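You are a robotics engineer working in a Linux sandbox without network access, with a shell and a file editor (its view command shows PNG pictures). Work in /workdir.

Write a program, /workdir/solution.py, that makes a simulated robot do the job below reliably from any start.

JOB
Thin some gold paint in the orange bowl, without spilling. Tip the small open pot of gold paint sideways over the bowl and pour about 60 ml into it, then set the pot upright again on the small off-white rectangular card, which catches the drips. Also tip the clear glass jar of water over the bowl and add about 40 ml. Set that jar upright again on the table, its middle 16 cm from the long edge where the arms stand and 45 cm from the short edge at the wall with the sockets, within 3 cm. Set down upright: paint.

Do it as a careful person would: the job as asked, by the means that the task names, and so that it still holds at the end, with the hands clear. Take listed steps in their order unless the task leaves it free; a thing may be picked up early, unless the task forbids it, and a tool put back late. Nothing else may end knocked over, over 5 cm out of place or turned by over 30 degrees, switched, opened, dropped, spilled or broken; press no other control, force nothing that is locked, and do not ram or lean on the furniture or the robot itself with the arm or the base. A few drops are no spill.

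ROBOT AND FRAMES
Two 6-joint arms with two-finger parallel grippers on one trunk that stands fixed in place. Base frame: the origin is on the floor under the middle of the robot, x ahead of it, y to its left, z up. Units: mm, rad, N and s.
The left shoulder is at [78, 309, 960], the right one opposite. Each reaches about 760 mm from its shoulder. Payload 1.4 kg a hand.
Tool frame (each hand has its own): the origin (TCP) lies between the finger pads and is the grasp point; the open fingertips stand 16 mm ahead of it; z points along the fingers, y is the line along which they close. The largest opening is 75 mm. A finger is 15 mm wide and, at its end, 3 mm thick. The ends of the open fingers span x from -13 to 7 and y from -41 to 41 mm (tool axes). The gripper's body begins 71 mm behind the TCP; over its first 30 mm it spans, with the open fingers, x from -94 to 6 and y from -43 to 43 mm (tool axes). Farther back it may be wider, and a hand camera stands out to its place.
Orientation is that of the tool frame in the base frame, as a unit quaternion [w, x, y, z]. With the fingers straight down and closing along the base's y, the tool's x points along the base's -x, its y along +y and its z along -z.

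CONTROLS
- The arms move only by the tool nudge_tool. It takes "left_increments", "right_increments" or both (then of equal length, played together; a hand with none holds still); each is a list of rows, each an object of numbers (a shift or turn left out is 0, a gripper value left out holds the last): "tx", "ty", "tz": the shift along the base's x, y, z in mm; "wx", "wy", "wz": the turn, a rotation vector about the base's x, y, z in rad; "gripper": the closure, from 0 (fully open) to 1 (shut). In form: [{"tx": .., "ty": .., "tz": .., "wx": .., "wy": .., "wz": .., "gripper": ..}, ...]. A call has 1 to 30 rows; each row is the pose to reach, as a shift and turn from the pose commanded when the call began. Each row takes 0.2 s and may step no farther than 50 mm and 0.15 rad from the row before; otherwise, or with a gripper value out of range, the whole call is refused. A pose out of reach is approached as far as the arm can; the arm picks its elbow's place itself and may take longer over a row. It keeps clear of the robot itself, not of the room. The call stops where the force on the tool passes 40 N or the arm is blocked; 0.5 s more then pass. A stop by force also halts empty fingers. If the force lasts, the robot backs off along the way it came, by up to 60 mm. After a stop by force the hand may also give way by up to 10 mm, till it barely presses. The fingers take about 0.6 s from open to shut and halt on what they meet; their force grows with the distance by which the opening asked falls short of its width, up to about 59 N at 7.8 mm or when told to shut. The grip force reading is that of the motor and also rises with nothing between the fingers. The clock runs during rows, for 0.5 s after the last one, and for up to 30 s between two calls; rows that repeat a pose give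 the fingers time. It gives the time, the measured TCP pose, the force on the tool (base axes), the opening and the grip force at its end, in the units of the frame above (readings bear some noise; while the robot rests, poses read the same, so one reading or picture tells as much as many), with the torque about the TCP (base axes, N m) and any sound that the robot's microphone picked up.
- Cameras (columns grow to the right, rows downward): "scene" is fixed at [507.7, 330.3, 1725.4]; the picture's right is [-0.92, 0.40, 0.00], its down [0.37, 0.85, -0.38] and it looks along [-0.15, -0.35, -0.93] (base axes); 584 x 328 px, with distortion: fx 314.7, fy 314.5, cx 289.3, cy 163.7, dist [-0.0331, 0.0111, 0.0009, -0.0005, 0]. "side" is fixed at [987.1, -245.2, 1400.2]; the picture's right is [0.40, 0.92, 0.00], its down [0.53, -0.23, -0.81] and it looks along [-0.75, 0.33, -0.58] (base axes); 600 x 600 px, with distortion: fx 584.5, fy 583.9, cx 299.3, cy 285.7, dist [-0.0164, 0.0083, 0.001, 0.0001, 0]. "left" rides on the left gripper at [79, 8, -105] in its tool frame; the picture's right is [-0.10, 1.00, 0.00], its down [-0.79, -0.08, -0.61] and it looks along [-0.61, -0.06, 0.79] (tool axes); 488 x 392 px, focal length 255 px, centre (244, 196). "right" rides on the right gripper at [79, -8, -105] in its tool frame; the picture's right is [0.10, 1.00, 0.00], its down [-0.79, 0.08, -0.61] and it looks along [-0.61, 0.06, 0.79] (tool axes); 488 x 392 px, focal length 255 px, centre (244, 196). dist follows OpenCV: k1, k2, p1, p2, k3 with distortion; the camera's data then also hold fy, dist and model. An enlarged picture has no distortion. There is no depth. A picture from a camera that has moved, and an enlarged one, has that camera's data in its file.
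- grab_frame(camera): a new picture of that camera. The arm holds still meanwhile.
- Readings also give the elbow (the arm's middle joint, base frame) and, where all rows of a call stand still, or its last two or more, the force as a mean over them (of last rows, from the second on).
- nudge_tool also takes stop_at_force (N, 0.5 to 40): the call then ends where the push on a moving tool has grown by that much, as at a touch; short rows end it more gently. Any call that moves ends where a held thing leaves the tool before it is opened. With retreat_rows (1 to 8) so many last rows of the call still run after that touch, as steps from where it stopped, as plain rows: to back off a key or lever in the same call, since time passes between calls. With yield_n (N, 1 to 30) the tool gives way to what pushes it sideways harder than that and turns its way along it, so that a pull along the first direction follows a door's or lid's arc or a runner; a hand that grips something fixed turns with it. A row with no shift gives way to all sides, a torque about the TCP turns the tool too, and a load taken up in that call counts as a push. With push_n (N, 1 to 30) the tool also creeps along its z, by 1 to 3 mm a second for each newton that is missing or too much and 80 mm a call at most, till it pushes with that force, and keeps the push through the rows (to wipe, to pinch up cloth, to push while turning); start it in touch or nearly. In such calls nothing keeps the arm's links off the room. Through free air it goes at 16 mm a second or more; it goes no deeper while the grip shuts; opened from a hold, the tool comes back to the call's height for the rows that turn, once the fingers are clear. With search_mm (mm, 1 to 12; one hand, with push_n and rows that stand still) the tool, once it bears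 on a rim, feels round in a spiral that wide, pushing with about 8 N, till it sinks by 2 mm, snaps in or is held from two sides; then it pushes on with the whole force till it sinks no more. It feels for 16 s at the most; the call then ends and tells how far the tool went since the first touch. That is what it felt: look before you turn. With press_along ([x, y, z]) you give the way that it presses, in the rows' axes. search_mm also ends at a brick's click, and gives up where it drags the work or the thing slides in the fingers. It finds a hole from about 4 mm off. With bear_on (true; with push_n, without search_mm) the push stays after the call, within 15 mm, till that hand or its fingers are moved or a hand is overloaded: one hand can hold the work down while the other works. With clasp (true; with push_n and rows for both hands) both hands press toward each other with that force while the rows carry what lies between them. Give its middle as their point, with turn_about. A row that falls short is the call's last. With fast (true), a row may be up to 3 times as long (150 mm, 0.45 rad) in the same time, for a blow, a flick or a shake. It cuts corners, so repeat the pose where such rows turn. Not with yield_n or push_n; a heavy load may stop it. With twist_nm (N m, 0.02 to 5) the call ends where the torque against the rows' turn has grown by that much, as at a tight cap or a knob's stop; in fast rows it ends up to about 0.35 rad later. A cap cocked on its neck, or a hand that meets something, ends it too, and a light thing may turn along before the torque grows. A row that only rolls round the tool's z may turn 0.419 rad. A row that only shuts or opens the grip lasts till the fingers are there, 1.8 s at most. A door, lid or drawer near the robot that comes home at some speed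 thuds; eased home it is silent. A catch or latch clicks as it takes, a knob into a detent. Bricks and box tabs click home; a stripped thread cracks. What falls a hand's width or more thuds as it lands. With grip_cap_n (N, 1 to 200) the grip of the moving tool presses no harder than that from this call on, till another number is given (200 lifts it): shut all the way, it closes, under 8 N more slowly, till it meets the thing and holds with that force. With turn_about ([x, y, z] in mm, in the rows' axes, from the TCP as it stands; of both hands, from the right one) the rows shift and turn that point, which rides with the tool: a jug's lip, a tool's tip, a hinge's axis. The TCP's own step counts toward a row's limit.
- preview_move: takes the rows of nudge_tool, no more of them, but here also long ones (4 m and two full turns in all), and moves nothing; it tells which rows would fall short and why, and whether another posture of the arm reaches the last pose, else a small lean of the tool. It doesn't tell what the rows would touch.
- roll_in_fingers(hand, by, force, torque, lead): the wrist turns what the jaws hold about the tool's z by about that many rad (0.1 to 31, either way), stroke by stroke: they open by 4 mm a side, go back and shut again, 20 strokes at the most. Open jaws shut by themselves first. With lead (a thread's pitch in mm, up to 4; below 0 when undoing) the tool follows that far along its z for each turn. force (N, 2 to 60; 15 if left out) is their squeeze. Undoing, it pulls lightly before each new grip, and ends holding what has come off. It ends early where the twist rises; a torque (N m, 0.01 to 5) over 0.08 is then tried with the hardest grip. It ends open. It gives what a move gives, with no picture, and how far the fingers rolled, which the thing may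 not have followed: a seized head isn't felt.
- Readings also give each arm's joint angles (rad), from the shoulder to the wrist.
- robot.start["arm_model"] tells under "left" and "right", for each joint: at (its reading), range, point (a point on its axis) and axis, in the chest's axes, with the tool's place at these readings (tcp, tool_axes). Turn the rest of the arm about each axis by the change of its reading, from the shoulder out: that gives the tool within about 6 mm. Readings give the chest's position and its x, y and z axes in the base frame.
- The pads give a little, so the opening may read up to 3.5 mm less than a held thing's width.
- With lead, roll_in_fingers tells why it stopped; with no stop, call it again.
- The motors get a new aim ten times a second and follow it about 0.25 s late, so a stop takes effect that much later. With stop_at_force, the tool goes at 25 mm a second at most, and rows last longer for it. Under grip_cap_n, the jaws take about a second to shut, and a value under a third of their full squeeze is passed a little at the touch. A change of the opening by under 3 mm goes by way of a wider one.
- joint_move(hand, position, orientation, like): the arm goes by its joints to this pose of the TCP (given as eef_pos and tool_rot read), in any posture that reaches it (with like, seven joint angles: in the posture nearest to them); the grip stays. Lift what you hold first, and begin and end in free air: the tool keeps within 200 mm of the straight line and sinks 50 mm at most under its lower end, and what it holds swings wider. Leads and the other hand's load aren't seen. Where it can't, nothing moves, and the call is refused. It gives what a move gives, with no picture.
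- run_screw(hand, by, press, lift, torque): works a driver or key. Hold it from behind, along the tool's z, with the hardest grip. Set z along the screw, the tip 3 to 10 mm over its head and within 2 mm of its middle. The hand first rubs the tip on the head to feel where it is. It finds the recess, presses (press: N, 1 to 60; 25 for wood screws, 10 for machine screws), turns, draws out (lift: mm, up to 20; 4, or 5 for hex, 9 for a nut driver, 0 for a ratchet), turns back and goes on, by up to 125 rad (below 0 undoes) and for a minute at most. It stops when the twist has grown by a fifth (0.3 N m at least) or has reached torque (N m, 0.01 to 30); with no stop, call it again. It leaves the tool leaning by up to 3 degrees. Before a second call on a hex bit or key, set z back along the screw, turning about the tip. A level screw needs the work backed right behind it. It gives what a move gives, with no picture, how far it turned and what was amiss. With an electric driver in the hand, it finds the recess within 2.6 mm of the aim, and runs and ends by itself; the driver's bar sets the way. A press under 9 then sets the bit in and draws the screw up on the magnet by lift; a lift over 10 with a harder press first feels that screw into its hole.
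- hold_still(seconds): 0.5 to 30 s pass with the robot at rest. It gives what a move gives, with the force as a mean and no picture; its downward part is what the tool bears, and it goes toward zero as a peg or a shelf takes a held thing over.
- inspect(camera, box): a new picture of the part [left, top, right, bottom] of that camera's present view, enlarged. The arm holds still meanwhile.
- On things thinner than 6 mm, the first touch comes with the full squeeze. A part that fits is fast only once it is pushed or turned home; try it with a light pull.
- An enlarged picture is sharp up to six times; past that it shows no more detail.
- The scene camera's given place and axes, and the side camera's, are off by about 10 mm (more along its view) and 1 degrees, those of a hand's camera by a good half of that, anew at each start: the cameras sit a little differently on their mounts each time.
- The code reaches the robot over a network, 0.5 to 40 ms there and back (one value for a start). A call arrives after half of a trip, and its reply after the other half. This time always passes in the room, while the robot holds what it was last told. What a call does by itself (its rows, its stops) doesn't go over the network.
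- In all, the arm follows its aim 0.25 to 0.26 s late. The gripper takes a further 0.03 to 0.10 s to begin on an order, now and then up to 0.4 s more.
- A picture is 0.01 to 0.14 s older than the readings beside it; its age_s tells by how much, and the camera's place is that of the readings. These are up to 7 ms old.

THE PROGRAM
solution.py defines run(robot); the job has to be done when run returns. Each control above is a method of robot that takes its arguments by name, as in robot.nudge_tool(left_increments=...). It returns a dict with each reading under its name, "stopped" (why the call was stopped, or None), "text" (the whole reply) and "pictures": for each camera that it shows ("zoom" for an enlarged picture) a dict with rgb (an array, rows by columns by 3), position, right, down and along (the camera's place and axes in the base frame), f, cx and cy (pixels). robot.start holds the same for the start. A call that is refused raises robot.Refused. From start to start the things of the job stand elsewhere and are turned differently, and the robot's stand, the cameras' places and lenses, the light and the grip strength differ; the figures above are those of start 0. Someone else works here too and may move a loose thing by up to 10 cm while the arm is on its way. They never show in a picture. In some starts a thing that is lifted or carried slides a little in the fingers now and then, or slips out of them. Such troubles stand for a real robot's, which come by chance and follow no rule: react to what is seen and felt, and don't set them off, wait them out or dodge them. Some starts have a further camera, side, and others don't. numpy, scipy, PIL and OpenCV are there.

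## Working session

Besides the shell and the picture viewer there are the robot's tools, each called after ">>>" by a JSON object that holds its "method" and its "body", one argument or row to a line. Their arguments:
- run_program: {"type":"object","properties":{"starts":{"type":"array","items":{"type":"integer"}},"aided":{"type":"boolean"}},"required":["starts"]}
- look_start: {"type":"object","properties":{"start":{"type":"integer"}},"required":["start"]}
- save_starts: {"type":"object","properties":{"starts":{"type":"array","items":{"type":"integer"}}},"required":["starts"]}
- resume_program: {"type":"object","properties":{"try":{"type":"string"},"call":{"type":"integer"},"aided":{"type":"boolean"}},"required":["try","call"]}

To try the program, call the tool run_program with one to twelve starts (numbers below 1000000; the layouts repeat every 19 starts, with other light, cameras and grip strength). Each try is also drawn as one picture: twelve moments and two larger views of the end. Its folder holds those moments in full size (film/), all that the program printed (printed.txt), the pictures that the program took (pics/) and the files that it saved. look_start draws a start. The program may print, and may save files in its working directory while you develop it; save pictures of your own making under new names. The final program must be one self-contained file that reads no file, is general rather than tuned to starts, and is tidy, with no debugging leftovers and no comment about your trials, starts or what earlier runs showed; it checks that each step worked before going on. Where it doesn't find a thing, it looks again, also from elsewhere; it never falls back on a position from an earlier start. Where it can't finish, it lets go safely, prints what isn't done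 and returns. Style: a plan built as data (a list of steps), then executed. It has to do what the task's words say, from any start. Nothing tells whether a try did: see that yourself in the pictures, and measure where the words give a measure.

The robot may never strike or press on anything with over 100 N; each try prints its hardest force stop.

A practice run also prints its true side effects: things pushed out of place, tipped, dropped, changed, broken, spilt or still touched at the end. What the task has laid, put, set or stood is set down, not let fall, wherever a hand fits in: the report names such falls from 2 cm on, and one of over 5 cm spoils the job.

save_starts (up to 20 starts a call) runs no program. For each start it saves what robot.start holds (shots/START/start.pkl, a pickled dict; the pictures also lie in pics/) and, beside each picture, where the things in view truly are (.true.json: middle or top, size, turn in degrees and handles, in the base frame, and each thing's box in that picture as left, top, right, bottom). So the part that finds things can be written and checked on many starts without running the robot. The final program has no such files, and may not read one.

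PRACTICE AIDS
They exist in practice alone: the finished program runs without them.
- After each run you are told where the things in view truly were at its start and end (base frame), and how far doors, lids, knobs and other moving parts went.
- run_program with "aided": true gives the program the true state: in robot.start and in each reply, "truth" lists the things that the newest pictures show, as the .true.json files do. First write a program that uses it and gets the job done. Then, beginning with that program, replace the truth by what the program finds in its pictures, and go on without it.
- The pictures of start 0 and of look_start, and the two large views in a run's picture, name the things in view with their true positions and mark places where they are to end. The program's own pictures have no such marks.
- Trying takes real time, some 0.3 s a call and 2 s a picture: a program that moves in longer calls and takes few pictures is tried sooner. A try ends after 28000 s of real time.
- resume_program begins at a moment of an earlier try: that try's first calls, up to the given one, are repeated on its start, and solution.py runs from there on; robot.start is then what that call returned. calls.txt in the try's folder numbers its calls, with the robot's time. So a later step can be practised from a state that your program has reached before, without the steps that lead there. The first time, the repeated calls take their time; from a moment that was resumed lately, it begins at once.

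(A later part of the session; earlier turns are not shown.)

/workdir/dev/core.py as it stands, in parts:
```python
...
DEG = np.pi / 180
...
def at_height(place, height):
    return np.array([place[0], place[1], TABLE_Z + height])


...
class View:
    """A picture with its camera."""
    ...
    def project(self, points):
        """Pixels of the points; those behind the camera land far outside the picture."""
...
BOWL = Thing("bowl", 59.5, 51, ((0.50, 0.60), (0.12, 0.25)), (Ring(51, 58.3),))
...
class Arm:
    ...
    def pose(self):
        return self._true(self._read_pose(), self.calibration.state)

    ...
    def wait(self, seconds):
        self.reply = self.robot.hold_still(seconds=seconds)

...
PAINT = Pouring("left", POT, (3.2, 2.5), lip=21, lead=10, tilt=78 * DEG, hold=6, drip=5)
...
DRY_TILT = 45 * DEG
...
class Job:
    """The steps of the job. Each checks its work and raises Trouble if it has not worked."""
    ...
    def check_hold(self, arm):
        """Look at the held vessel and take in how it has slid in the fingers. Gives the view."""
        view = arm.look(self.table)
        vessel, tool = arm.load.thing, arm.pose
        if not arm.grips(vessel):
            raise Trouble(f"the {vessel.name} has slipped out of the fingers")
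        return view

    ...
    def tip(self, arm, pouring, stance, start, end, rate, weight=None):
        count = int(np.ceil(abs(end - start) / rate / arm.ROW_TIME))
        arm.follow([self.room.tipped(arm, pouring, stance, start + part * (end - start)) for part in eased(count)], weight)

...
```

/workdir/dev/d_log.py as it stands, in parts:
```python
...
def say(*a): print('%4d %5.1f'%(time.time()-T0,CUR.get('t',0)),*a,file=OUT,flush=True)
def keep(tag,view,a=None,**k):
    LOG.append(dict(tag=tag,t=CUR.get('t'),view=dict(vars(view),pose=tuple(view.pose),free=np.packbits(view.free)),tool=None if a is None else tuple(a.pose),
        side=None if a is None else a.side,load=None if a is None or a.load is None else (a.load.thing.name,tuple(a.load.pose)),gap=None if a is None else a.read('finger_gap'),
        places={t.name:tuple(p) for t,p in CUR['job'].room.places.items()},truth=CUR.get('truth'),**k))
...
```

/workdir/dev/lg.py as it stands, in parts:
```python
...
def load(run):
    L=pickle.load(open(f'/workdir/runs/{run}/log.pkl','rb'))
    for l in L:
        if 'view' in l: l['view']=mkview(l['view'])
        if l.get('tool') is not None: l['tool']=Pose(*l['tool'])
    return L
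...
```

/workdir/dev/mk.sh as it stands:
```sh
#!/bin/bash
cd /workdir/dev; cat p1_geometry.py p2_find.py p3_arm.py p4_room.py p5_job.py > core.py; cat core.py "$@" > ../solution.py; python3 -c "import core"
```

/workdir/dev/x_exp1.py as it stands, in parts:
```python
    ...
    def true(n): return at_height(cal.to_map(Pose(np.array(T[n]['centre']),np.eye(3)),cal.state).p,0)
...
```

```bash
cd /workdir/dev; cat p5_job.py d_log.py x_dry.py lg.py
```

```text
# ---------------------------------------------------------------- the job

class Pouring(NamedTuple):
    """How a vessel is handled: by which arm, its weight full and poured, and how it is tipped."""
    side: str
    vessel: Thing
    weights: tuple
    lip: float
    lead: float
    tilt: float
    hold: float
    drip: float


PAINT = Pouring("left", POT, (3.2, 2.5), lip=21, lead=10, tilt=78 * DEG, hold=6, drip=5)
WATER = Pouring("right", JAR, (3.0, 2.6), lip=32, lead=8, tilt=65 * DEG, hold=3, drip=2)
JAR_SPOT = {"front": 160.0, "wall": 450.0}
DRY_TILT = 45 * DEG


def apart(a, b):
    return np.linalg.norm((a - b)[:2])


class Job:
    """The steps of the job. Each checks its work and raises Trouble if it has not worked."""

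    def __init__(self, robot):
        self.robot = robot
        calibration = Calibration()
        self.arms = {side: Arm(robot, side, calibration) for side in ("left", "right")}
        self.room = Room()
        self.table = None
        self.poured = set()

    # looking

    def travel(self, arm, goal, spared=()):
        arm.follow(self.room.route(arm, goal, spared))

    def park(self, arm):
        azimuth = {"left": 50, "right": -35}[arm.side] * DEG
        if arm.load is None:
            goal = Pose(at_height(arm.foot + 265 * heading(azimuth), 270), hand_axes(azimuth, 15 * DEG))
        else:
            goal = standing(arm.foot + 380 * heading(azimuth / 3), azimuth / 3, 150) @ arm.load.pose.inverse()
        if np.linalg.norm(goal.p - arm.pose.p) > 30:
            self.travel(arm, goal)

    def scene(self):
        """A sharp top view from the scene camera, with the arms out of the way."""
        for arm in self.arms.values():
            self.park(arm)
        whole = View(self.robot.grab_frame(camera="scene")["pictures"]["scene"])
        corners = [np.array([i, j]) * 0.324 * whole.size for i in range(3) for j in range(3)]
        boxes = [np.r_[corner, corner + 0.352 * whole.size].astype(int).tolist() for corner in corners]
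        return top_view(whole, [View(self.robot.inspect(camera="scene", box=box)["pictures"]["zoom"]) for box in boxes])

    def look_down(self, arm, place):
        self.travel(arm, self.room.overlook(arm, place))
        return arm.look(self.table)

    def note(self, view, things):
        """Enter those of the things that the view shows anywhere on the table."""
        for thing in things:
            found = search(view, thing, self.room.spots())
            if found is not None:
                self.room.places[thing] = found

    def hunt(self, thing):
        """Look for a thing that is not where it was: from above, then along the table with the free hands."""
        self.room.places.pop(thing, None)
        held = [arm.load.thing for arm in self.arms.values() if arm.load is not None]
        self.note(self.scene(), [other for other in (BOWL, POT, JAR, CARD) if other not in held])
        along = np.cross(UP, self.room.front.inward)
        for arm in self.arms.values():
            for aside in (-200, 0, 200):
                if thing not in self.room.places and arm.load is None:
                    reach = (arm.foot - self.room.front.point) @ along + aside
                    self.note(self.look_down(arm, self.room.front.point + 130 * self.room.front.inward + reach * along), [thing])
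            self.park(arm)
        if thing not in self.room.places:
            raise Trouble(f"the {thing.name} is nowhere to be seen")

    def still_there(self, arm, view, thing, slack):
        """Bring the thing's place up to date from the view. Tells whether it was within slack of its old place."""
        before = self.room.places[thing].p
        found = search(arm.past_load(view), thing, self.room.spots(before, 140))
        if found is None:
            self.hunt(thing)
            return False
        self.room.places[thing] = found
        return apart(found.p, before) < slack

    def locate(self, arm, thing):
        """Hold the empty hand over the thing and fix its place. Gives the view."""
        if thing not in self.room.places:
            self.hunt(thing)
        for _ in range(4):
            view = self.look_down(arm, self.room.places[thing].p)
            if self.still_there(arm, view, thing, 45):
                return view
        raise Trouble(f"the {thing.name} does not stay where it is seen")

    def check_hold(self, arm):
        """Look at the held vessel and take in how it has slid in the fingers. Gives the view."""
        view = arm.look(self.table)
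        vessel, tool = arm.load.thing, arm.pose
        if not arm.grips(vessel):
            raise Trouble(f"the {vessel.name} has slipped out of the fingers")
        return view

    # steps

    def survey(self):
        top = self.scene()
        self.table = TableMap(top)
        self.room.front = table_edge(top, at_height((380, -100), 0), heading(0), 190, 900, np.arange(-12, 12.1, 0.5) * DEG)
        if self.room.front is None:
            raise Trouble("the table's long edge is not to be seen")
        self.note(top, (BOWL, POT, JAR, CARD))

    def find_wall(self):
        arm, front = self.arms["right"], self.room.front
        inward = np.cross(UP, front.inward)
        arm.look(self.table)
        seen = []
        for azimuth, back in ((-65, 90), (-50, 110), (-75, 50), (-40, 70)):
            beside = front.point + ((arm.foot - front.point) @ inward - back) * inward
            self.travel(arm, Pose(at_height(beside + 80 * front.inward, 235), hand_axes(azimuth * DEG, 25 * DEG)))
            edge = table_edge(arm.look(self.table), beside + 110 * front.inward - 300 * inward, inward, 220, 190, [0])
            if edge is not None:
                for other in seen:
                    if apart(edge.point, other.point) < 18:
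                        self.room.wall = Edge((edge.point + other.point) / 2, inward)
                        return self.park(arm)
                seen.append(edge)
        raise Trouble("the table's short edge is not to be seen")

    def jar_spot(self):
        edges = (self.room.front, JAR_SPOT["front"]), (self.room.wall, JAR_SPOT["wall"])
        return at_height(sum((edge.point @ edge.inward + distance) * edge.inward for edge, distance in edges), 0)

    def pick_up(self, pouring):
        arm, vessel = self.arms[pouring.side], pouring.vessel
        if arm.load is not None:
            return
        self.locate(arm, vessel)
        place = self.room.places[vessel].p
        azimuth = self.room.grasp_azimuth(arm, vessel, place, GRASP)
        self.travel(arm, backed(standing(place, azimuth) @ GRASP, 75))
        for distance in (50, 28, 0, None):
            sighting = fit(arm.look(self.table), vessel, standing(place, azimuth), on_table(vessel), 6)
            self.mark("approach", sighting, place)
            ahead = (sighting.pose.p - place) @ heading(azimuth) * heading(azimuth)
            place = sighting.pose.p - ahead
            if distance is not None:
                arm.make_up_lag(0.7)
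                arm.go(backed(standing(place, azimuth) @ GRASP, distance), speed=35)
        arm.grip(1.0)
        if not arm.grips(vessel):
            raise Trouble(f"the fingers have not closed on the {vessel.name}")
        local = arm.pose.inverse() @ standing(place, azimuth)
        arm.load = Load(vessel, local.shifted([0, -local.apply(GRASP.p)[1], 0]))
        self.check_hold(arm)
        arm.trim *= 0
        arm.bear(pouring.weights[pouring in self.poured])
        arm.go(standing(place, azimuth, CARRY_HEIGHT) @ arm.load.pose.inverse(), speed=60)
        del self.room.places[vessel]
        self.check_hold(arm)

    def tip(self, arm, pouring, stance, start, end, rate, weight=None):
        count = int(np.ceil(abs(end - start) / rate / arm.ROW_TIME))
        arm.follow([self.room.tipped(arm, pouring, stance, start + part * (end - start)) for part in eased(count)], weight)

    def pour(self, pouring):
        self.pick_up(pouring)
        arm = self.arms[pouring.side]
        for _ in range(4):
            stance = self.room.stance(arm, pouring, pouring.tilt)
            self.travel(arm, self.room.tipped(arm, pouring, stance, 0))
            if not self.still_there(arm, self.check_hold(arm), BOWL, 15):
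                continue
            arm.make_up_lag(0.5)
            self.tip(arm, pouring, stance, 0, DRY_TILT, 18 * DEG)
            view = self.check_hold(arm)
            self.mark("bowl45", search(arm.past_load(view), BOWL, self.room.spots(self.room.places[BOWL].p, 140)), self.room.places[BOWL].p)
            arm.make_up_lag(0.7)
            self.empty(arm, pouring, stance)
            self.check_hold(arm)
            return
        raise Trouble("the bowl does not stay where it is seen")

    def empty(self, arm, pouring, stance):
        self.tip(arm, pouring, stance, DRY_TILT, pouring.tilt, 8 * DEG, pouring.weights[1])
        self.poured.add(pouring)
        arm.wait(pouring.hold)
        self.tip(arm, pouring, stance, pouring.tilt, 0, 25 * DEG)
        arm.wait(pouring.drip)

    def set_down(self, pouring, support):
        self.pick_up(pouring)
        arm, vessel = self.arms[pouring.side], pouring.vessel
        arm.trim *= 0
        for _ in range(4):
            place = self.jar_spot() if support is None else self.room.places[support].p
            azimuth = self.room.grasp_azimuth(arm, vessel, place, arm.load.pose.inverse())
            if support is None:
                break
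            self.travel(arm, standing(place - 65 * heading(azimuth), azimuth, CARRY_HEIGHT) @ arm.load.pose.inverse())
            if self.still_there(arm, self.check_hold(arm), support, 20):
                place = self.room.places[support].p
                break
        else:
            raise Trouble(f"the {support.name} does not stay where it is seen")
        floor = 0 if support is None else support.height
        self.travel(arm, standing(place, azimuth, floor + 30) @ arm.load.pose.inverse())
        self.check_hold(arm)
        for height in (12, 0):
            arm.make_up_lag(0.7)
            arm.go(standing(place, azimuth, floor + height) @ arm.load.pose.inverse(), speed=25)
        arm.bear(0.0)
        self.check_hold(arm)
        self.room.places[vessel] = standing((arm.pose @ arm.load.pose).p, 0)
        arm.grip(0.0)
        arm.load = None
        self.mark("open", fit(arm.look(self.table), vessel, self.room.places[vessel], on_table(vessel), 6), place)
        arm.trim *= 0
        arm.go(backed(arm.pose, 75), speed=40)
        self.locate(arm, vessel)
        self.mark("placed", self.room.places[vessel], place)

    def look_at_bowl(self, side):
        self.locate(self.arms[side], BOWL)

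    def rest(self, side):
        self.park(self.arms[side])


PLAN = [
    ("look over the table", Job.survey),
    ("find the table's short edge", Job.find_wall),
    ("find the bowl", Job.look_at_bowl, "left"),
    ("pick up the paint pot", Job.pick_up, PAINT),
    ("pour 60 ml of paint into the bowl", Job.pour, PAINT),
    ("set the paint pot on the card", Job.set_down, PAINT, CARD),
    ("check the bowl", Job.look_at_bowl, "left"),
    ("take the left hand away", Job.rest, "left"),
    ("find the bowl", Job.look_at_bowl, "right"),
    ("pick up the water jar", Job.pick_up, WATER),
    ("pour 40 ml of water into the bowl", Job.pour, WATER),
    ("set the water jar on its spot", Job.set_down, WATER, None),
    ("check the bowl", Job.look_at_bowl, "right"),
    ("take the right hand away", Job.rest, "right"),
]


def run(robot):
    job = Job(robot)
    for name, step, *arguments in PLAN:
        step(job, *arguments)


# ======== development logging (not part of the final program)
import pickle, time, traceback, sys
np.set_printoptions(precision=1,suppress=True,linewidth=200)
LOG=[]; MOVES=[]; OUT=open('log.txt','w'); T0=time.time(); CUR={}
def say(*a): print('%4d %5.1f'%(time.time()-T0,CUR.get('t',0)),*a,file=OUT,flush=True)
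def keep(tag,view,a=None,**k):
    LOG.append(dict(tag=tag,t=CUR.get('t'),view=dict(vars(view),pose=tuple(view.pose),free=np.packbits(view.free)),tool=None if a is None else tuple(a.pose),
        side=None if a is None else a.side,load=None if a is None or a.load is None else (a.load.thing.name,tuple(a.load.pose)),gap=None if a is None else a.read('finger_gap'),
        places={t.name:tuple(p) for t,p in CUR['job'].room.places.items()},truth=CUR.get('truth'),**k))
class Spy:
    def __init__(s,r): s._r=r; s.start=r.start; s.Refused=r.Refused
    def __getattr__(s,n):
        f=getattr(s._r,n)
        def g(**k):
            r=f(**k); CUR['t']=r.get('time_s',CUR.get('t',0)); CUR['truth']=r.get('truth')
            if r.get('stopped'): say('STOPPED',n,r['stopped'],repr(r['text'][-400:]))
            if 'heard' in r['text'] or 'sound' in r['text']: say('SOUND',[l for l in r['text'].split('\n') if 'heard' in l or 'sound' in l])
            return r
        return g
def wrap(cls,name,after=None,before=None):
    f=getattr(cls,name)
    def g(self,*a,**k):
        if before: before(self,*a,**k)
        r=f(self,*a,**k)
        if after: after(self,r,*a,**k)
        return r
    setattr(cls,name,g)
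def caller():
    return '>'.join(f.name for f in traceback.extract_stack() if hasattr(Job,f.name))
def after_look(a,v,table):
    keep(caller(),v,a,n=a.placed_views); tr=[(t['centre'],t['tilt']) for t in (CUR.get('truth') or []) if a.load is not None and t['name']=={POT:'poster paint jar',JAR:'rinsing jar'}[a.load.thing]]
    ves='' if a.load is None else a.pose@a.load.pose
    say('look',len(LOG)-1,caller(),a.placed_views,a.knows_fingertips,'gap',a.read('finger_gap'),*([] if a.load is None else ['ves',ves.apply(a.load.thing.height/2*UP),round(np.arccos(min(1,ves.R[2,2]))/DEG,1),tr]))
def after_follow(a,r,path,weight=None):
    MOVES.append(dict(side=a.side,path=np.array(path),trim=a.trim.copy(),weight=a.weight,got=a.joints,sag=a.chain.sag(a.joints,1.0),force=a.read('force'),held=a.load is not None,who=caller()))
    e=a.chain.forward(a.target).offset_to(a.chain.forward(a.joints)); R=a.chain.forward(a.target).R
    say('  move',a.side[0],len(path),a.pose.p.round(),'err',e[:3],'lat %.1f'%(e[:3]@R[:,1]),e[3:]/DEG,'F',a.read('force'),a.read('finger_gap'))
wrap(Arm,'look',after_look); wrap(Arm,'follow_joints',after_follow)
wrap(Arm,'grip',lambda a,r,c:say('  grip',c,a.read('finger_gap'),a.read('grasp_force'),a.pose.p))
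wrap(Job,'scene',lambda j,r:keep('top',r))
wrap(Job,'hunt',None,lambda j,t:say('HUNT',t.name))
wrap(Job,'note',lambda j,r,v,t:say('note',{t.name:p.p[:2] for t,p in j.room.places.items()}))
wrap(Job,'still_there',lambda j,r,a,v,t,s:say('  there',t.name,r,j.room.places[t].p[:2],'shift',j.room.places[t].p[:2]-CUR['was']),lambda j,a,v,t,s:CUR.update(was=j.room.places[t].p[:2]))
wrap(Room,'grasp_azimuth',lambda r,az,a,v,p,g:say('  azimuth',round(az/DEG),'radial',round(bearing(p-a.foot)/DEG)))
wrap(Room,'stance',lambda r,s,a,*k:say('  stance',np.array(s)/DEG,'radial',round(bearing(r.places[BOWL].p-a.foot)/DEG)))
def mark(self,tag,s,ref):
    if isinstance(s,Sighting): say('  mark',tag,s.pose.p-ref,round(float(s.score),2))
    else: say('  mark',tag,None if s is None else s.p-ref)
Job.mark=mark
_init=Job.__init__
def init(self,robot): CUR['job']=self; _init(self,robot)
Job.__init__=init
_run=run
def run(robot):
    try: _run(Spy(robot))
    except BaseException: say(traceback.format_exc()); print(traceback.format_exc()[-300:])
    finally:
        j=CUR['job']; say('END',None if j.room.wall is None else j.jar_spot(),{t.name:p.p[:2] for t,p in j.room.places.items()})
        pickle.dump(LOG,open('log.pkl','wb')); pickle.dump(MOVES,open('moves.pkl','wb'))
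def empty(self,arm,pouring,stance): self.tip(arm,pouring,stance,DRY_TILT,0,25*DEG)
Job.empty=empty
import pickle, numpy as np, cv2
from core import *
def mkview(d):
    v=View.__new__(View); v.__dict__.update(d); v.pose=Pose(*d['pose'])
    if v.free is None: v.free=np.ones(v.rgb.shape[:2],bool)
    elif v.free.ndim==1: v.free=np.unpackbits(v.free)[:v.rgb.shape[0]*v.rgb.shape[1]].reshape(v.rgb.shape[:2])>0
    return v
def load(run):
    L=pickle.load(open(f'/workdir/runs/{run}/log.pkl','rb'))
    for l in L:
        if 'view' in l: l['view']=mkview(l['view'])
        if l.get('tool') is not None: l['tool']=Pose(*l['tool'])
    return L
def dots(im,uv,col=(255,0,0),r=12):
    for u,v in np.asarray(uv).reshape(-1,2):
        if abs(u)<5000 and abs(v)<5000: cv2.circle(im,(int(round(u*16)),int(round(v*16))),r,col,-1,cv2.LINE_AA,4)
def sheet(items,cols,w,out='/workdir/m.png'):
    ims=[]
    for t,im in items:
        im=cv2.resize(im,(w,int(im.shape[0]*w/im.shape[1])),interpolation=cv2.INTER_AREA if w<im.shape[1] else cv2.INTER_CUBIC)
        if im.ndim==2: im=np.repeat(im[...,None],3,-1)
        cv2.putText(im,str(t),(3,14),0,0.5,(255,0,255),1,cv2.LINE_AA); ims.append(im)
    rows=[]
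    for i in range(0,len(ims),cols):
        r=ims[i:i+cols]; H=max(a.shape[0] for a in r); R=np.zeros((H,w*cols,3),np.uint8)
        for j,a in enumerate(r): R[:a.shape[0],j*w:(j+1)*w]=a
        rows.append(R)
    cv2.imwrite(out,np.vstack(rows)[...,::-1])
```

View /workdir/start0/pics/000_side.png

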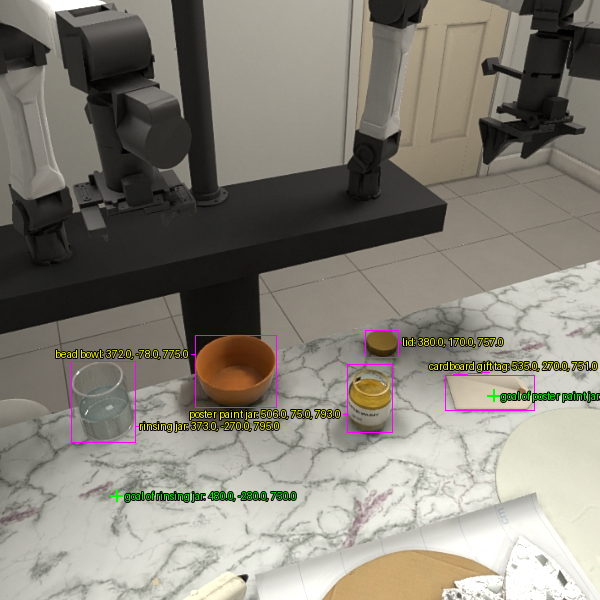

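```bash
cd /workdir; ls runs runs/009_start0 runs/009_start0/film; cat runs/009_start0/log.txt | cut -c1-190; cat runs/009_start0/printed.txt | tail; python3 -c "
import json,glob
for n in range(38):
    print(n, len(glob.glob(f'shots/{n}/pics/*side.png')),end='; ')"
```

```text
runs:
002_start12
003_start0
005_start0
005_start13
005_start4
006_start0
007_start0
008_start20
008_start21
008_start22
008_start23
008_start24
008_start25
008_start26
008_start27
008_start28
008_start29
008_start30
008_start31
009_start0
009_start21
009_start26
009_start28

runs/009_start0:
calls.txt
film
film.png
log.pkl
log.txt
moves.pkl
pics
printed.txt
solution.py

runs/009_start0/film:
00_0s.png
01_7s.png
02_52s.png
03_64s.png
04_77s.png
05_89s.png
06_111s.png
07_128s.png
08_146s.png
09_166s.png
10_203s.png
11_228s.png
   5   3.6   move l 13 [ 230.  503. 1019.] err [ 0.6  0.1 -0.9] lat -0.4 [-0.2  0.4 -0.3] F [2.9, 2.1, 3.0] 75.0
  10   7.1   move r 13 [ 278. -451. 1020.] err [ 1.4  0.4 -0.3] lat 1.2 [ 0.   0.3 -0.1] F [4.8, -3.8, 3.2] 75.1
 106   7.1 note {'bowl': array([379. , -64.6]), 'paint pot': array([510.3,  86.9]), 'water jar': array([ 379.9, -253.1]), 'card': array([539. , 281.4])}
 130   7.1 look 1 find_wall 1 False gap 75.1
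 136  42.9   move r 9 [ 407. -387.  985.] err [-3.6 -0.  -0.2] lat -3.3 [0.2 0.4 0.4] F [-3.9, 0.0, -3.0] 75.1
 141  42.9 look 2 find_wall 2 True gap 75.1
 146  47.6   move r 5 [ 412. -407.  983.] err [ 1.6 -0.3 -2.3] lat 1.1 [ 0.1  0.8 -0.3] F [3.7, -0.7, 2.2] 75.1
 150  47.6 look 3 find_wall 3 True gap 75.1
 155  52.1   move r 8 [ 279. -454. 1019.] err [ 2.  -2.5 -0.9] lat -0.7 [-0.2  0.  -0.2] F [2.9, -0.5, 2.3] 75.1
 164  58.8   move l 29 [329. -17. 941.] err [-0.5  1.5  0.8] lat 0.6 [0.1 0.1 0.1] F [-2.4, 2.6, -1.2] 75.0
 169  58.8 look 4 look_at_bowl>locate>look_down 1 False gap 75.0
 169  58.8   there bowl True [378.6 -63.5] shift [-0.4  1.1]
 176  64.1   move l 9 [444. 108. 942.] err [-2.  -1.4  2.3] lat -2.0 [-0.4 -0.3 -0.1] F [-5.1, 3.1, -2.1] 75.0
 181  64.1 look 5 pick_up>locate>look_down 2 True gap 75.0
 181  64.1   there paint pot True [510.3  87.8] shift [0.  0.9]
 181  64.1   azimuth -25 radial -25
 189  69.7   move l 8 [460. 110. 850.] err [ 0.9 -3.1  6. ] lat -2.5 [-0.4 -0.1 -0.2] F [-0.5, 0.2, 2.2] 75.0
 195  69.7 look 6 pick_up 3 True gap 75.0
 195  69.7   mark approach [-0.5 -0.3  0. ] 0.6
 199  73.5   move l 6 [472. 106. 824.] err [-4.9  2.9 -4.1] lat 0.8 [ 0.3  0.7 -0. ] F [-2.8, 1.7, 0.9] 75.0
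 202  73.5 look 7 pick_up 4 True gap 75.0
 202  73.5   mark approach [-1.1 -1.5  0. ] 0.66
 207  77.0   move l 5 [490.  95. 813.] err [-0.7  0.6 -0.2] lat 0.2 [-0.1  0.1  0. ] F [-5.4, 2.9, 1.5] 75.0
 211  77.0 look 8 pick_up 5 True gap 75.0
 211  77.0   mark approach [-0.2  0.2  0. ] 0.66
 215  80.6   move l 6 [509.  87. 794.] err [1.1 1.1 0.1] lat 1.4 [-0.  -0.1  0.1] F [-3.4, 2.2, 1.8] 75.0
 218  80.6 look 9 pick_up 6 True gap 75.0
 218  80.6   mark approach [-0.8  0.8  0. ] 0.68
 223  83.5   grip 1.0 58.5 58.9 [511.   87.8 793.5]
 226  83.5 look 10 pick_up>check_hold 7 True gap 58.5 ves [510.5  88.1 793. ] 0.0 [([506.0, 74.0, 793.0], 0)]
 232  86.6   move l 4 [511.  88. 794.] err [2.  1.3 0.9] lat 2.0 [ 0.1 -0.   0.4] F [-4.7, 2.0, -2.8] 58.5
 237  88.8   move l 8 [507.  87. 867.] err [-2.2  1.3 -6.2] lat 0.3 [0.3 0.7 0.1] F [0.0, 0.0, -4.5] 58.5
 240  88.8 look 11 pick_up>check_hold 8 True gap 58.5 ves [506.9  87.8 866.1] 0.9 [([502.0, 75.0, 867.0], 1)]
 241  88.8   stance [-60.8 -54. ] radial -49
 251  93.9   move l 9 [385. -54. 871.] err [ 2.   0.5 -2.9] lat 2.0 [0.6 0.2 0.8] F [3.4, -2.8, -3.4] 58.5
 254  93.9 look 12 pour>check_hold 9 True gap 58.5 ves [385.6 -52.7 870.4] 0.5 [([379.0, -67.0, 872.0], 1)]
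 255  93.9   there bowl True [377.8 -61.3] shift [-0.8  2.2]
 267  99.2   move l 14 [391. -30. 871.] err [-1.5 -1.4  5.7] lat 1.8 [-1.6  0.6 -0.3] F [-2.0, 5.6, -2.4] 58.5
 270  99.2 look 13 pour>check_hold 10 True gap 58.5 ves [390.3 -30.6 870.6] 43.2 [([383.0, -45.0, 873.0], 43)]
 270  99.2   mark bowl45 [ 1.6 -2.3  0. ]
 280 103.3   move l 10 [383. -51. 866.] err [ 0.2  0.9 -6.8] lat 0.7 [ 1.5  0.  -0.1] F [2.2, -3.4, -4.0] 58.2
 283 103.3 look 14 pour>check_hold 11 True gap 58.2 ves [382.  -50.2 864.9] 1.6 [([374.0, -65.0, 867.0], 2)]
 283 103.3   azimuth -2 radial -2
 296 110.7   move l 23 [474. 283. 880.] err [-0.3 -1.3  5.8] lat -1.3 [ 0.1 -0.1 -0.4] F [-0.1, 1.0, -0.1] 58.2
 300 110.7 look 15 set_down>check_hold 12 True gap 58.2 ves [474.2 283.2 880.5] 0.3 [([470.0, 272.0, 882.0], 0)]
 301 110.7   there card True [537.5 279.9] shift [-1.5 -1.5]
 307 114.6   move l 5 [534. 280. 828.] err [-4.2 -0.7  2. ] lat -0.6 [ 0.2  0.6 -0.3] F [-4.1, 1.2, 0.2] 58.2
 310 114.6 look 16 set_down>check_hold 13 True gap 58.2 ves [532.7 279.6 826.6] 0.7 [([529.0, 268.0, 827.0], 1)]
 316 117.9   move l 5 [538. 280. 811.] err [ 0.4 -0.2  2.8] lat -0.2 [-0.1  0.3 -0.1] F [-3.2, -0.2, -0.5] 58.2
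 319 119.2   move l 4 [542. 280. 800.] err [ 4.9 -0.1  4. ] lat -0.1 [-0.  -0.9  0. ] F [0.3, -0.8, -1.2] 58.2
 322 120.6   move l 4 [539. 280. 796.] err [ 1.4  0.1 -0.9] lat 0.1 [-0.1 -0.4  0.1] F [-1.3, 0.6, 4.4] 58.2
 325 120.6 look 17 set_down>check_hold 14 True gap 58.2 ves [539.  280.2 795.2] 0.6 [([535.0, 268.0, 795.0], 0)]
 329 123.5   grip 0.0 75.1 0.0 [539.7 280.2 795.8]
 332 123.5 look 18 set_down 15 True gap 75.1
 332 123.5   mark open [ 2.4 -3.1  0. ] 0.57
 338 127.8   move l 11 [486. 282. 844.] err [ 2.6 -0.4 -1.4] lat -0.5 [ 0.  -0.1 -0.2] F [2.8, 1.0, -1.2] 75.1
 343 131.0   move l 12 [470. 277. 941.] err [-1.1  2.2  0.9] lat 2.2 [ 0.3 -0.3  0.1] F [-5.4, 0.2, -0.7] 75.1
 346 131.0 look 19 set_down>locate>look_down 16 True gap 75.1
 346 131.0   there paint pot True [539.8 278.1] shift [ 0.4 -1.9]
 346 131.0   mark placed [ 2.3 -1.8  0. ]
 354 136.5   move l 14 [328. -14. 942.] err [0.6 1.6 2.4] lat 1.6 [ 0.1 -0.3  0.3] F [-2.4, 3.5, -1.5] 75.1
 358 136.5 look 20 look_at_bowl>locate>look_down 17 True gap 75.1
 358 136.5   there bowl True [378.2 -63.9] shift [ 0.4 -2.6]
 370 145.9   move l 30 [ 232.  505. 1020.] err [ 2.2  1.2 -0. ] lat -1.0 [ 0.2 -0.1 -0.1] F [2.8, 1.6, 2.1] 75.1
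 376 150.3   move r 18 [320. -98. 944.] err [ 1.  -0.7  4.6] lat -1.2 [ 0.2 -0.4  0. ] F [0.2, -0.4, 1.2] 75.1
 379 150.3 look 21 look_at_bowl>locate>look_down 4 True gap 75.1
 380 150.3   there bowl True [375.9 -64.1] shift [-2.3 -0.2]
 385 154.7   move r 8 [ 336. -250.  945.] err [-0.2  1.1 -3.9] lat 1.2 [-0.5  0.7  0.4] F [-0.9, -0.4, -2.4] 75.1
 389 154.7 look 22 pick_up>locate>look_down 5 True gap 75.1
 389 154.7   there water jar True [ 379.6 -252.3] shift [-0.3  0.8]
 390 154.7   azimuth 49 radial 9
 400 161.9   move r 18 [ 344. -295.  846.] err [ 2.  -0.9  2.4] lat -2.1 [-0.4 -0.3 -0.3] F [1.9, -0.1, 2.5] 75.1
 403 161.9 look 23 pick_up 6 True gap 75.1
 403 161.9   mark approach [-1.1 -0.5  0. ] 0.42
 407 165.7   move r 5 [ 354. -279.  828.] err [-1.2 -0.1  0.4] lat 0.7 [0.  0.  0.3] F [-1.1, -1.1, 0.8] 75.1
 411 165.7 look 24 pick_up 7 True gap 75.1
 411 165.7   mark approach [1.1 0.  0. ] 0.42
 415 169.0   move r 5 [ 366. -268.  813.] err [-0.1  0.   0.2] lat 0.0 [ 0.1 -0.3  0.1] F [1.5, -2.2, -0.5] 75.1
 418 169.0 look 25 pick_up 8 True gap 75.1
 418 169.0   mark approach [1.3 2.  0. ] 0.56
 423 172.6   move r 6 [ 377. -252.  793.] err [-2.  -0.2 -1.1] lat 1.3 [-0.1  0.1  0.2] F [-1.7, -0.6, 0.6] 75.1
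 427 172.6 look 26 pick_up 9 True gap 75.1
 427 172.6   mark approach [1.8 2.2 0. ] 0.69
 432 176.0   grip 1.0 69.6 59.6 [ 378.  -252.4  792.7]
 434 176.0 look 27 pick_up>check_hold 10 True gap 69.6 ves [ 378.8 -251.6  795. ] 0.0 [([372.0, -269.0, 795.0], 0)]
 440 178.5   move r 4 [ 379. -253.  794.] err [-0.9 -0.7 -0.1] lat 0.2 [-0.1  0.2 -0. ] F [-2.5, 0.8, -0.5] 69.6
 445 180.6   move r 8 [ 374. -253.  867.] err [-4.8 -0.3 -5.8] lat 3.3 [-0.1  1.3 -0. ] F [0.9, -0.5, -6.2] 69.6
 449 180.6 look 28 pick_up>check_hold 11 True gap 69.6 ves [ 374.2 -251.7  869.5] 1.3 [([368.0, -269.0, 870.0], 1)]
 449 180.6   stance [48.8 54. ] radial 37
 461 185.2   move r 8 [376. -91. 870.] err [-4.9 -3.3 -2.5] lat 1.2 [-0.7  0.5  0.1] F [-2.2, -2.4, -2.3] 69.6
 464 185.2 look 29 pour>check_hold 12 True gap 69.6 ves [375.1 -91.4 871.4] 1.3 [([369.0, -106.0, 872.0], 1)]
 464 185.2   there bowl True [377.6 -65.7] shift [ 1.7 -1.6]
 484 190.2   move r 14 [ 386. -111.  869.] err [-1.2  1.9 -1. ] lat 2.2 [ 1.5  0.5 -0.1] F [-2.7, -3.3, -2.9] 69.6
 489 190.2 look 30 pour>check_hold 13 True gap 69.6 ves [ 386.2 -107.5  869.2] 43.3 [([381.0, -122.0, 869.0], 43)]
 489 190.2   mark bowl45 [0.6 0.1 0. ]
 515 194.5   move r 10 [385. -91. 871.] err [ 2.4 -1.3 -2.6] lat -2.7 [-1.6  0.2 -0.1] F [2.9, 2.0, -2.8] 69.6
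 518 194.5 look 31 pour>check_hold 14 True gap 69.6 ves [385.6 -90.6 872.3] 1.6 [([380.0, -105.0, 873.0], 2)]
 518 194.5   azimuth 8 radial 8
 533 199.9   move r 16 [ 487. -243.  825.] err [-0.7 -0.2  2.7] lat -0.1 [-0.5  0.3  0.3] F [0.6, -0.1, 1.6] 69.6
 536 199.9 look 32 set_down>check_hold 15 True gap 69.6 ves [ 489.  -242.4  826.7] 0.6 [([484.0, -260.0, 827.0], 1)]
 544 202.9   move r 5 [ 487. -243.  805.] err [-0.7 -0.2  0.1] lat -0.1 [-0.1  0.3 -0. ] F [-0.5, 1.0, -2.0] 69.6
 548 204.3   move r 4 [ 489. -243.  794.] err [0.7 0.3 1.7] lat 0.3 [0.  0.1 0. ] F [0.3, 0.1, -0.5] 69.6
 552 205.6   move r 4 [ 488. -243.  793.] err [-0.5 -0.4 -0.3] lat -0.4 [ 0.2 -0.1 -0.1] F [-2.0, 0.5, 1.2] 69.6
 555 205.6 look 33 set_down>check_hold 16 True gap 69.6 ves [ 489.  -243.   794.9] 0.1 [([484.0, -261.0, 795.0], 0)]
 560 208.0   grip 0.0 75.1 0.1 [ 487.7 -242.7  792.3]
 564 208.0 look 34 set_down 17 True gap 75.1
 564 208.0   mark open [0.7 3.3 0. ] 0.54
 573 213.1   move r 11 [ 435. -249.  842.] err [ 2.7  0.3 -0.3] lat 0.1 [ 0.1 -0.1 -0.3] F [3.7, 0.9, -1.1] 75.1
 579 216.4   move r 12 [ 420. -244.  941.] err [-1.1 -0.9  1.2] lat -0.9 [ 0.1 -0.5 -0.1] F [-3.5, -0.3, -0.6] 75.1
 583 216.4 look 35 set_down>locate>look_down 18 True gap 75.1
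 583 216.4   there water jar True [ 489.9 -242.3] shift [0.9 0.6]
 583 216.4   mark placed [0.6 1.2 0. ]
 590 221.0   move r 9 [320. -98. 939.] err [ 2.4  0.6 -1.2] lat -0.8 [-0.2  0.4 -0. ] F [3.7, 1.4, 0.7] 75.1
 593 221.0 look 36 look_at_bowl>locate>look_down 19 True gap 75.1
 593 221.0   there bowl True [376.8 -64.5] shift [-0.8  1.2]
 599 227.6   move r 18 [ 277. -452. 1017.] err [-0.5  0.  -3.4] lat -0.2 [0.  0.8 0.1] F [-0.1, 0.2, -1.8] 75.1
 599 227.6 END [ 489.3 -243.5  750. ] {'bowl': array([376.8, -64.5]), 'card': array([537.5, 279.9]), 'paint pot': array([539.8, 278.1]), 'water jar': array([ 489.9, -242.3])}
0 1; 1 1; 2 1; 3 1; 4 1; 5 1; 6 1; 7 1; 8 1; 9 1; 10 1; 11 1; 12 1; 13 1; 14 1; 15 1; 16 1; 17 1; 18 1; 19 1; 20 1; 21 1; 22 1; 23 1; 24 1; 25 1; 26 1; 27 1; 28 1; 29 1; 30 1; 31 1; 32 1; 33 1; 34 1; 35 1; 36 1; 37 1; 
```

```bash
cd /workdir/dev; python3 - <<'E'
import json,glob
T={}
for n in range(19):
    t=json.load(open(glob.glob(f'../shots/{n}/pics/*scene*.true.json')[0]))
    t=t if isinstance(t,list) else t.get('things',t)
    for k in t:
        if k['name']=='bead bowl': T[n]=k['centre'][:2]
print(T)
open('x_which.py','w').write('LAYOUTS=%r\n'%T+'''def layout(robot):
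    c=[t['centre'] for t in robot.start['truth'] if t['name']=='bead bowl'][0]
    return min(LAYOUTS,key=lambda n:np.hypot(LAYOUTS[n][0]-c[0],LAYOUTS[n][1]-c[1]))
''')
E
cat > x_watch.py <<'E'
VAR={0:('bowl',76,65),7:('bowl',76,65),2:('table',76,65),9:('table',70,62),4:('table',82,68),13:('table',76,65)}
def tilt_of(arm): return np.arccos(min(1,(arm.pose@arm.load.pose).R[2,2]))
def side(self,tag,place):
    sv=View(self.robot.start['pictures']['side']); u,v=sv.project(at_height(place,60)); h=62
    u=min(max(u,h),600-h); v=min(max(v,h),600-h)
    keep('side '+tag,View(self.robot.inspect(camera='side',box=[int(u-h),int(v-h),int(u+h),int(v+h)])['pictures']['zoom']))
def empty(self,arm,pouring,stance):
    mode,tp,tw=VAR[layout(self.robot)]; T=(tp if pouring is PAINT else tw)*DEG; place=self.room.places[BOWL].p
    def rep(tag):
        say('   POUR',pouring.vessel.name,tag,'tilt %.1f'%(tilt_of(arm)/DEG))
        if mode=='bowl': side(self,'%s %s %.1f'%(pouring.vessel.name[:5],tag,tilt_of(arm)/DEG),place)
    at=DRY_TILT
    if mode=='bowl':
        for to in np.arange(56*DEG,T-3.1*DEG,(5 if pouring is PAINT else 2)*DEG):
            self.tip(arm,pouring,stance,at,to,8*DEG); at=to; rep('go')
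    self.tip(arm,pouring,stance,at,T-3*DEG,8*DEG,pouring.weights[1]); at=T-3*DEG; rep('near')
    for _ in range(3):
        e=T-tilt_of(arm)
        if e<0.35*DEG: break
        self.tip(arm,pouring,stance,at,at+e,6*DEG); at+=e; rep('fine')
    self.poured.add(pouring)
    for k in range(3): arm.wait(pouring.hold/3); rep('hold')
    self.check_hold(arm) if mode=='table' else None
    if mode=='bowl':
        self.tip(arm,pouring,stance,at,45*DEG,25*DEG); at=45*DEG; rep('back')
    self.tip(arm,pouring,stance,at,0,25*DEG); rep('up')
    arm.wait(pouring.drip); rep('drip')
Job.empty=empty
_pour=Job.pour; _pick=Job.pick_up; _there=Job.still_there
def pick_up(self,pouring):
    if pouring.vessel in self.room.places: CUR['stood']=self.room.places[pouring.vessel]
    _pick(self,pouring)
def pour(self,pouring):
    if VAR[layout(self.robot)][0]=='bowl': return _pour(self,pouring)
    real=self.room.places[BOWL]; other=BOWL._replace(name='real bowl'); self.room.places[other]=real; self.room.places[BOWL]=CUR['stood']
    Job.still_there=lambda *a:True
    _pour(self,pouring)
    Job.still_there=_there; self.room.places[BOWL]=real; del self.room.places[other]
Job.pour=pour
PLAN=[(n,{_pour:pour,_pick:pick_up}.get(s,s),*a) for n,s,*a in PLAN]
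E
./mk.sh d_log.py x_which.py x_watch.py; cd ..; python3 -c "import solution"; rm -f log.txt
```

```text
{0: [372.0, -78.0], 1: [535.0, -65.0], 2: [396.0, -10.0], 3: [514.0, -149.0], 4: [472.0, -87.0], 5: [433.0, -28.0], 6: [487.0, -78.0], 7: [351.0, -91.0], 8: [325.0, -58.0], 9: [469.0, -35.0], 10: [455.0, -57.0], 11: [482.0, -56.0], 12: [499.0, 17.0], 13: [421.0, -65.0], 14: [441.0, 29.0], 15: [512.0, -87.0], 16: [570.0, -58.0], 17: [460.0, -16.0], 18: [604.0, -28.0]}
```

>>> {"method": "run_program", "body": {
  "starts": [0,7,2,9,4,13],
  "aided": true
}}

```text
start 0: the program ran to its end; ended at 442 s after 191 calls; force stops 0; side effects: none; picture: runs/010_start0/film.png
truly, at the start (base frame, mm): poster paint jar middle [506.0, 75.0, 793.0], turned 27.0 degrees; bead bowl middle [372.0, -78.0, 775.0], turned 0.0 degrees; cardboard gift tag middle [535.0, 270.0, 751.0], turned -113.0 degrees; rinsing jar middle [373.0, -270.0, 795.0], turned -104.0 degrees; craft table front top [445.0, 20.0, 750.0], turned -90.0 degrees; lid middle [380.0, 170.0, 757.0], turned -90.0 degrees
truly, at the end (base frame, mm): poster paint jar middle [533.0, 268.0, 795.0], turned 50.0 degrees; bead bowl middle [372.0, -78.0, 775.0], turned 0.0 degrees; cardboard gift tag middle [535.0, 270.0, 751.0], turned -113.0 degrees; rinsing jar middle [491.0, -259.0, 795.0], turned -146.0 degrees; craft table front top [445.0, 20.0, 750.0], turned -90.0 degrees; lid middle [380.0, 170.0, 757.0], turned -90.0 degrees
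truly, parts that move: socket switch turns from 0 (shut) to 16 (open) degrees: 0 at the start, 0 to 0 on the way, 0 at the end; glue gun trigger turns from 0 (shut) to 16 (open) degrees: -0 at the start, -0 to -0 on the way, -0 at the end; glue gun stand turns from 0 (shut) to 135 (open) degrees: -0 at the start, -0 to -0 on the way, -0 at the end; glue gun switch slides from 0 (shut) to 9 (open) mm: -0 at the start, -0 to -0 on the way, -0 at the end
~~^^^^^^^^^^^^^^^^^
  File "solution.py", line 1084, in set_down
    self.locate(arm, vessel)
    ~~~~~~~~~~~^^^^^^^^^^^^^
  File "solution.py", line 957, in locate
    raise Trouble(f"the {thing.name} does not stay where it is seen")
<run_path>.Trouble: the water jar does not stay where it is seen

start 7: the program ran to its end; ended at 233 s after 102 calls; force stops 0; side effects: none; picture: runs/010_start7/film.png
truly, at the start (base frame, mm): poster paint jar middle [512.0, -27.0, 793.0], turned 156.0 degrees; bead bowl middle [351.0, -91.0, 775.0], turned -26.0 degrees; cardboard gift tag middle [467.0, 205.0, 751.0], turned -101.0 degrees; rinsing jar middle [334.0, -357.0, 795.0], turned 54.0 degrees; craft table front top [395.0, 20.0, 750.0], turned -90.0 degrees; lid middle [330.0, 170.0, 757.0], turned -90.0 degrees; glue gun stand middle [643.0, -193.0, 766.0], turned to -0.0 degrees (shut 0.0, open 135.0); loaded glue stick middle [703.0, -287.0, 868.0], turned 124.0 degrees; glue gun middle [681.0, -254.0, 778.0], turned 124.0 degrees; glue gun trigger middle [689.0, -267.0, 794.0], turned to -0.0 degrees (shut 0.0, open 16.0)
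truly, at the end (base frame, mm): poster paint jar middle [465.0, 207.0, 795.0], turned -179.0 degrees; bead bowl middle [351.0, -91.0, 775.0], turned -26.0 degrees; cardboard gift tag middle [467.0, 205.0, 751.0], turned -101.0 degrees; rinsing jar middle [334.0, -357.0, 795.0], turned 54.0 degrees; craft table front top [395.0, 20.0, 750.0], turned -90.0 degrees; lid middle [330.0, 170.0, 757.0], turned -90.0 degrees; socket switch middle [602.0, -708.0, 920.0], turned to 0.0 degrees (shut 0.0, open 16.0)
truly, parts that move: glue gun stand turns from 0 (shut) to 135 (open) degrees: -0 at the start, -0 to -0 on the way, -0 at the end; glue gun trigger turns from 0 (shut) to 16 (open) degrees: -0 at the start, -0 to -0 on the way, -0 at the end; socket switch turns from 0 (shut) to 16 (open) degrees: 0 at the start, 0 to 0 on the way, 0 at the end; glue gun switch slides from 0 (shut) to 9 (open) mm: -0 at the start, -0 to -0 on the way, -0 at the end
e "solution.py", line 944, in still_there
    self.hunt(thing)
    ~~~~~~~~~^^^^^^^
  File "solution.py", line 1141, in g
    r=f(self,*a,**k)
  File "solution.py", line 937, in hunt
    raise Trouble(f"the {thing.name} is nowhere to be seen")
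<run_path>.Trouble: the paint pot is nowhere to be seen

start 2: the program ran to its end; ended at 227 s after 86 calls; force stops 0; side effects: spilled 47 ml or g; something was spilt; picture: runs/010_start2/film.png
truly, at the start (base frame, mm): poster paint jar middle [446.0, 144.0, 793.0], turned 173.0 degrees; bead bowl middle [396.0, -10.0, 775.0], turned -107.0 degrees; cardboard gift tag middle [401.0, 359.0, 751.0], turned 43.0 degrees; rinsing jar middle [309.0, -177.0, 795.0], turned 24.0 degrees; craft table front top [395.0, 70.0, 750.0], turned -90.0 degrees; lid middle [330.0, 220.0, 757.0], turned -90.0 degrees
truly, at the end (base frame, mm): poster paint jar middle [401.0, 357.0, 795.0], turned -123.0 degrees; bead bowl middle [396.0, -10.0, 775.0], turned -107.0 degrees; cardboard gift tag middle [401.0, 359.0, 751.0], turned 43.0 degrees; rinsing jar middle [309.0, -177.0, 795.0], turned 24.0 degrees; craft table front top [395.0, 70.0, 750.0], turned -90.0 degrees; socket switch middle [602.0, -658.0, 920.0], turned to 0.0 degrees (shut 0.0, open 16.0); lid middle [330.0, 220.0, 757.0], turned -90.0 degrees; mirror piece middle [570.0, 659.0, 755.0], turned -1.0 degrees; mirror piece middle [557.0, 700.0, 755.0], turned -44.0 degrees; mirror piece middle [573.0, 680.0, 755.0], turned -7.0 degrees; plain cardboard petal middle [604.0, 575.0, 751.0], turned -76.0 degrees; mirror piece middle [565.0, 720.0, 755.0], turned -26.0 degrees
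truly, parts that move: socket switch turns from 0 (shut) to 16 (open) degrees: 0 at the start, 0 to 0 on the way, 0 at the end; glue gun switch slides from 0 (shut) to 9 (open) mm: -0 at the start, -0 to -0 on the way, -0 at the end; glue gun trigger turns from 0 (shut) to 16 (open) degrees: -0 at the start, -0 to -0 on the way, -0 at the end; glue gun stand turns from 0 (shut) to 135 (open) degrees: -0 at the start, -0 to -0 on the way, -0 at the end
e "solution.py", line 944, in still_there
    self.hunt(thing)
    ~~~~~~~~~^^^^^^^
  File "solution.py", line 1141, in g
    r=f(self,*a,**k)
  File "solution.py", line 937, in hunt
    raise Trouble(f"the {thing.name} is nowhere to be seen")
<run_path>.Trouble: the paint pot is nowhere to be seen

start 9: the program ran to its end; ended at 269 s after 110 calls; force stops 0; side effects: spilled 44 ml or g; something was spilt; picture: runs/010_start9/film.png
truly, at the start (base frame, mm): poster paint jar middle [614.0, 76.0, 793.0], turned 120.0 degrees; bead bowl middle [469.0, -35.0, 775.0], turned -104.0 degrees; cardboard gift tag middle [573.0, 246.0, 751.0], turned 39.0 degrees; rinsing jar middle [450.0, -288.0, 795.0], turned -113.0 degrees; craft table front top [495.0, 70.0, 750.0], turned -90.0 degrees; lid middle [430.0, 220.0, 757.0], turned -90.0 degrees
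truly, at the end (base frame, mm): poster paint jar middle [571.0, 247.0, 795.0], turned 135.0 degrees; bead bowl middle [469.0, -35.0, 775.0], turned -104.0 degrees; cardboard gift tag middle [573.0, 246.0, 751.0], turned 39.0 degrees; rinsing jar middle [533.0, -237.0, 795.0], turned -107.0 degrees; craft table front top [495.0, 70.0, 750.0], turned -90.0 degrees; lid middle [430.0, 220.0, 757.0], turned -90.0 degrees
truly, parts that move: socket switch turns from 0 (shut) to 16 (open) degrees: 0 at the start, 0 to 0 on the way, 0 at the end; glue gun switch slides from 0 (shut) to 9 (open) mm: -0 at the start, -0 to -0 on the way, -0 at the end; glue gun trigger turns from 0 (shut) to 16 (open) degrees: -0 at the start, -0 to -0 on the way, -0 at the end; glue gun stand turns from 0 (shut) to 135 (open) degrees: -0 at the start, -0 to -0 on the way, -0 at the end

start 4: the program ran to its end; ended at 291 s after 112 calls; force stops 0; side effects: spilled 65 ml or g; something was spilt; picture: runs/010_start4/film.png
truly, at the start (base frame, mm): poster paint jar middle [394.0, 49.0, 793.0], turned 51.0 degrees; bead bowl middle [472.0, -87.0, 775.0], turned 14.0 degrees; cardboard gift tag middle [505.0, 191.0, 751.0], turned 114.0 degrees; rinsing jar middle [367.0, -307.0, 795.0], turned -168.0 degrees; craft table front top [445.0, 20.0, 750.0], turned -90.0 degrees; lid middle [380.0, 170.0, 757.0], turned -90.0 degrees; glue gun stand middle [693.0, -193.0, 766.0], turned to -0.0 degrees (shut 0.0, open 135.0)
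truly, at the end (base frame, mm): poster paint jar middle [506.0, 191.0, 795.0], turned 80.0 degrees; bead bowl middle [472.0, -87.0, 775.0], turned 14.0 degrees; cardboard gift tag middle [505.0, 191.0, 751.0], turned 114.0 degrees; rinsing jar middle [367.0, -307.0, 795.0], turned -168.0 degrees; craft table front top [445.0, 20.0, 750.0], turned -90.0 degrees
truly, parts that move: glue gun stand turns from 0 (shut) to 135 (open) degrees: -0 at the start, -0 to -0 on the way, -0 at the end; glue gun switch slides from 0 (shut) to 9 (open) mm: -0 at the start, -0 to -0 on the way, -0 at the end; glue gun trigger turns from 0 (shut) to 16 (open) degrees: -0 at the start, -0 to -0 on the way, -0 at the end; socket switch turns from 0 (shut) to 16 (open) degrees: 0 at the start, 0 to 0 on the way, 0 at the end
~~^^^^^^^^^^^^^^^^^
  File "solution.py", line 1084, in set_down
    self.locate(arm, vessel)
    ~~~~~~~~~~~^^^^^^^^^^^^^
  File "solution.py", line 957, in locate
    raise Trouble(f"the {thing.name} does not stay where it is seen")
<run_path>.Trouble: the paint pot does not stay where it is seen

start 13: the program ran to its end; ended at 268 s after 110 calls; force stops 0; side effects: spilled 69 ml or g; something was spilt; picture: runs/010_start13/film.png
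truly, at the start (base frame, mm): poster paint jar middle [393.0, 129.0, 793.0], turned 62.0 degrees; bead bowl middle [421.0, -65.0, 775.0], turned 15.0 degrees; cardboard gift tag middle [527.0, 241.0, 751.0], turned 175.0 degrees; rinsing jar middle [356.0, -243.0, 795.0], turned 65.0 degrees; craft table front top [445.0, 70.0, 750.0], turned -90.0 degrees; lid middle [380.0, 220.0, 757.0], turned -90.0 degrees
truly, at the end (base frame, mm): poster paint jar middle [534.0, 241.0, 795.0], turned 99.0 degrees; bead bowl middle [421.0, -65.0, 775.0], turned 15.0 degrees; cardboard gift tag middle [527.0, 241.0, 751.0], turned 175.0 degrees; rinsing jar middle [484.0, -235.0, 795.0], turned 24.0 degrees; craft table front top [445.0, 70.0, 750.0], turned -90.0 degrees; lid middle [380.0, 220.0, 757.0], turned -90.0 degrees; socket switch middle [652.0, -658.0, 920.0], turned to 0.0 degrees (shut 0.0, open 16.0)
truly, parts that move: socket switch turns from 0 (shut) to 16 (open) degrees: 0 at the start, 0 to 0 on the way, 0 at the end; glue gun trigger turns from 0 (shut) to 16 (open) degrees: -0 at the start, -0 to -0 on the way, -0 at the end; glue gun stand turns from 0 (shut) to 135 (open) degrees: -0 at the start, -0 to -0 on the way, -0 at the end; glue gun switch slides from 0 (shut) to 9 (open) mm: -0 at the start, -0 to -0 on the way, -0 at the end
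```

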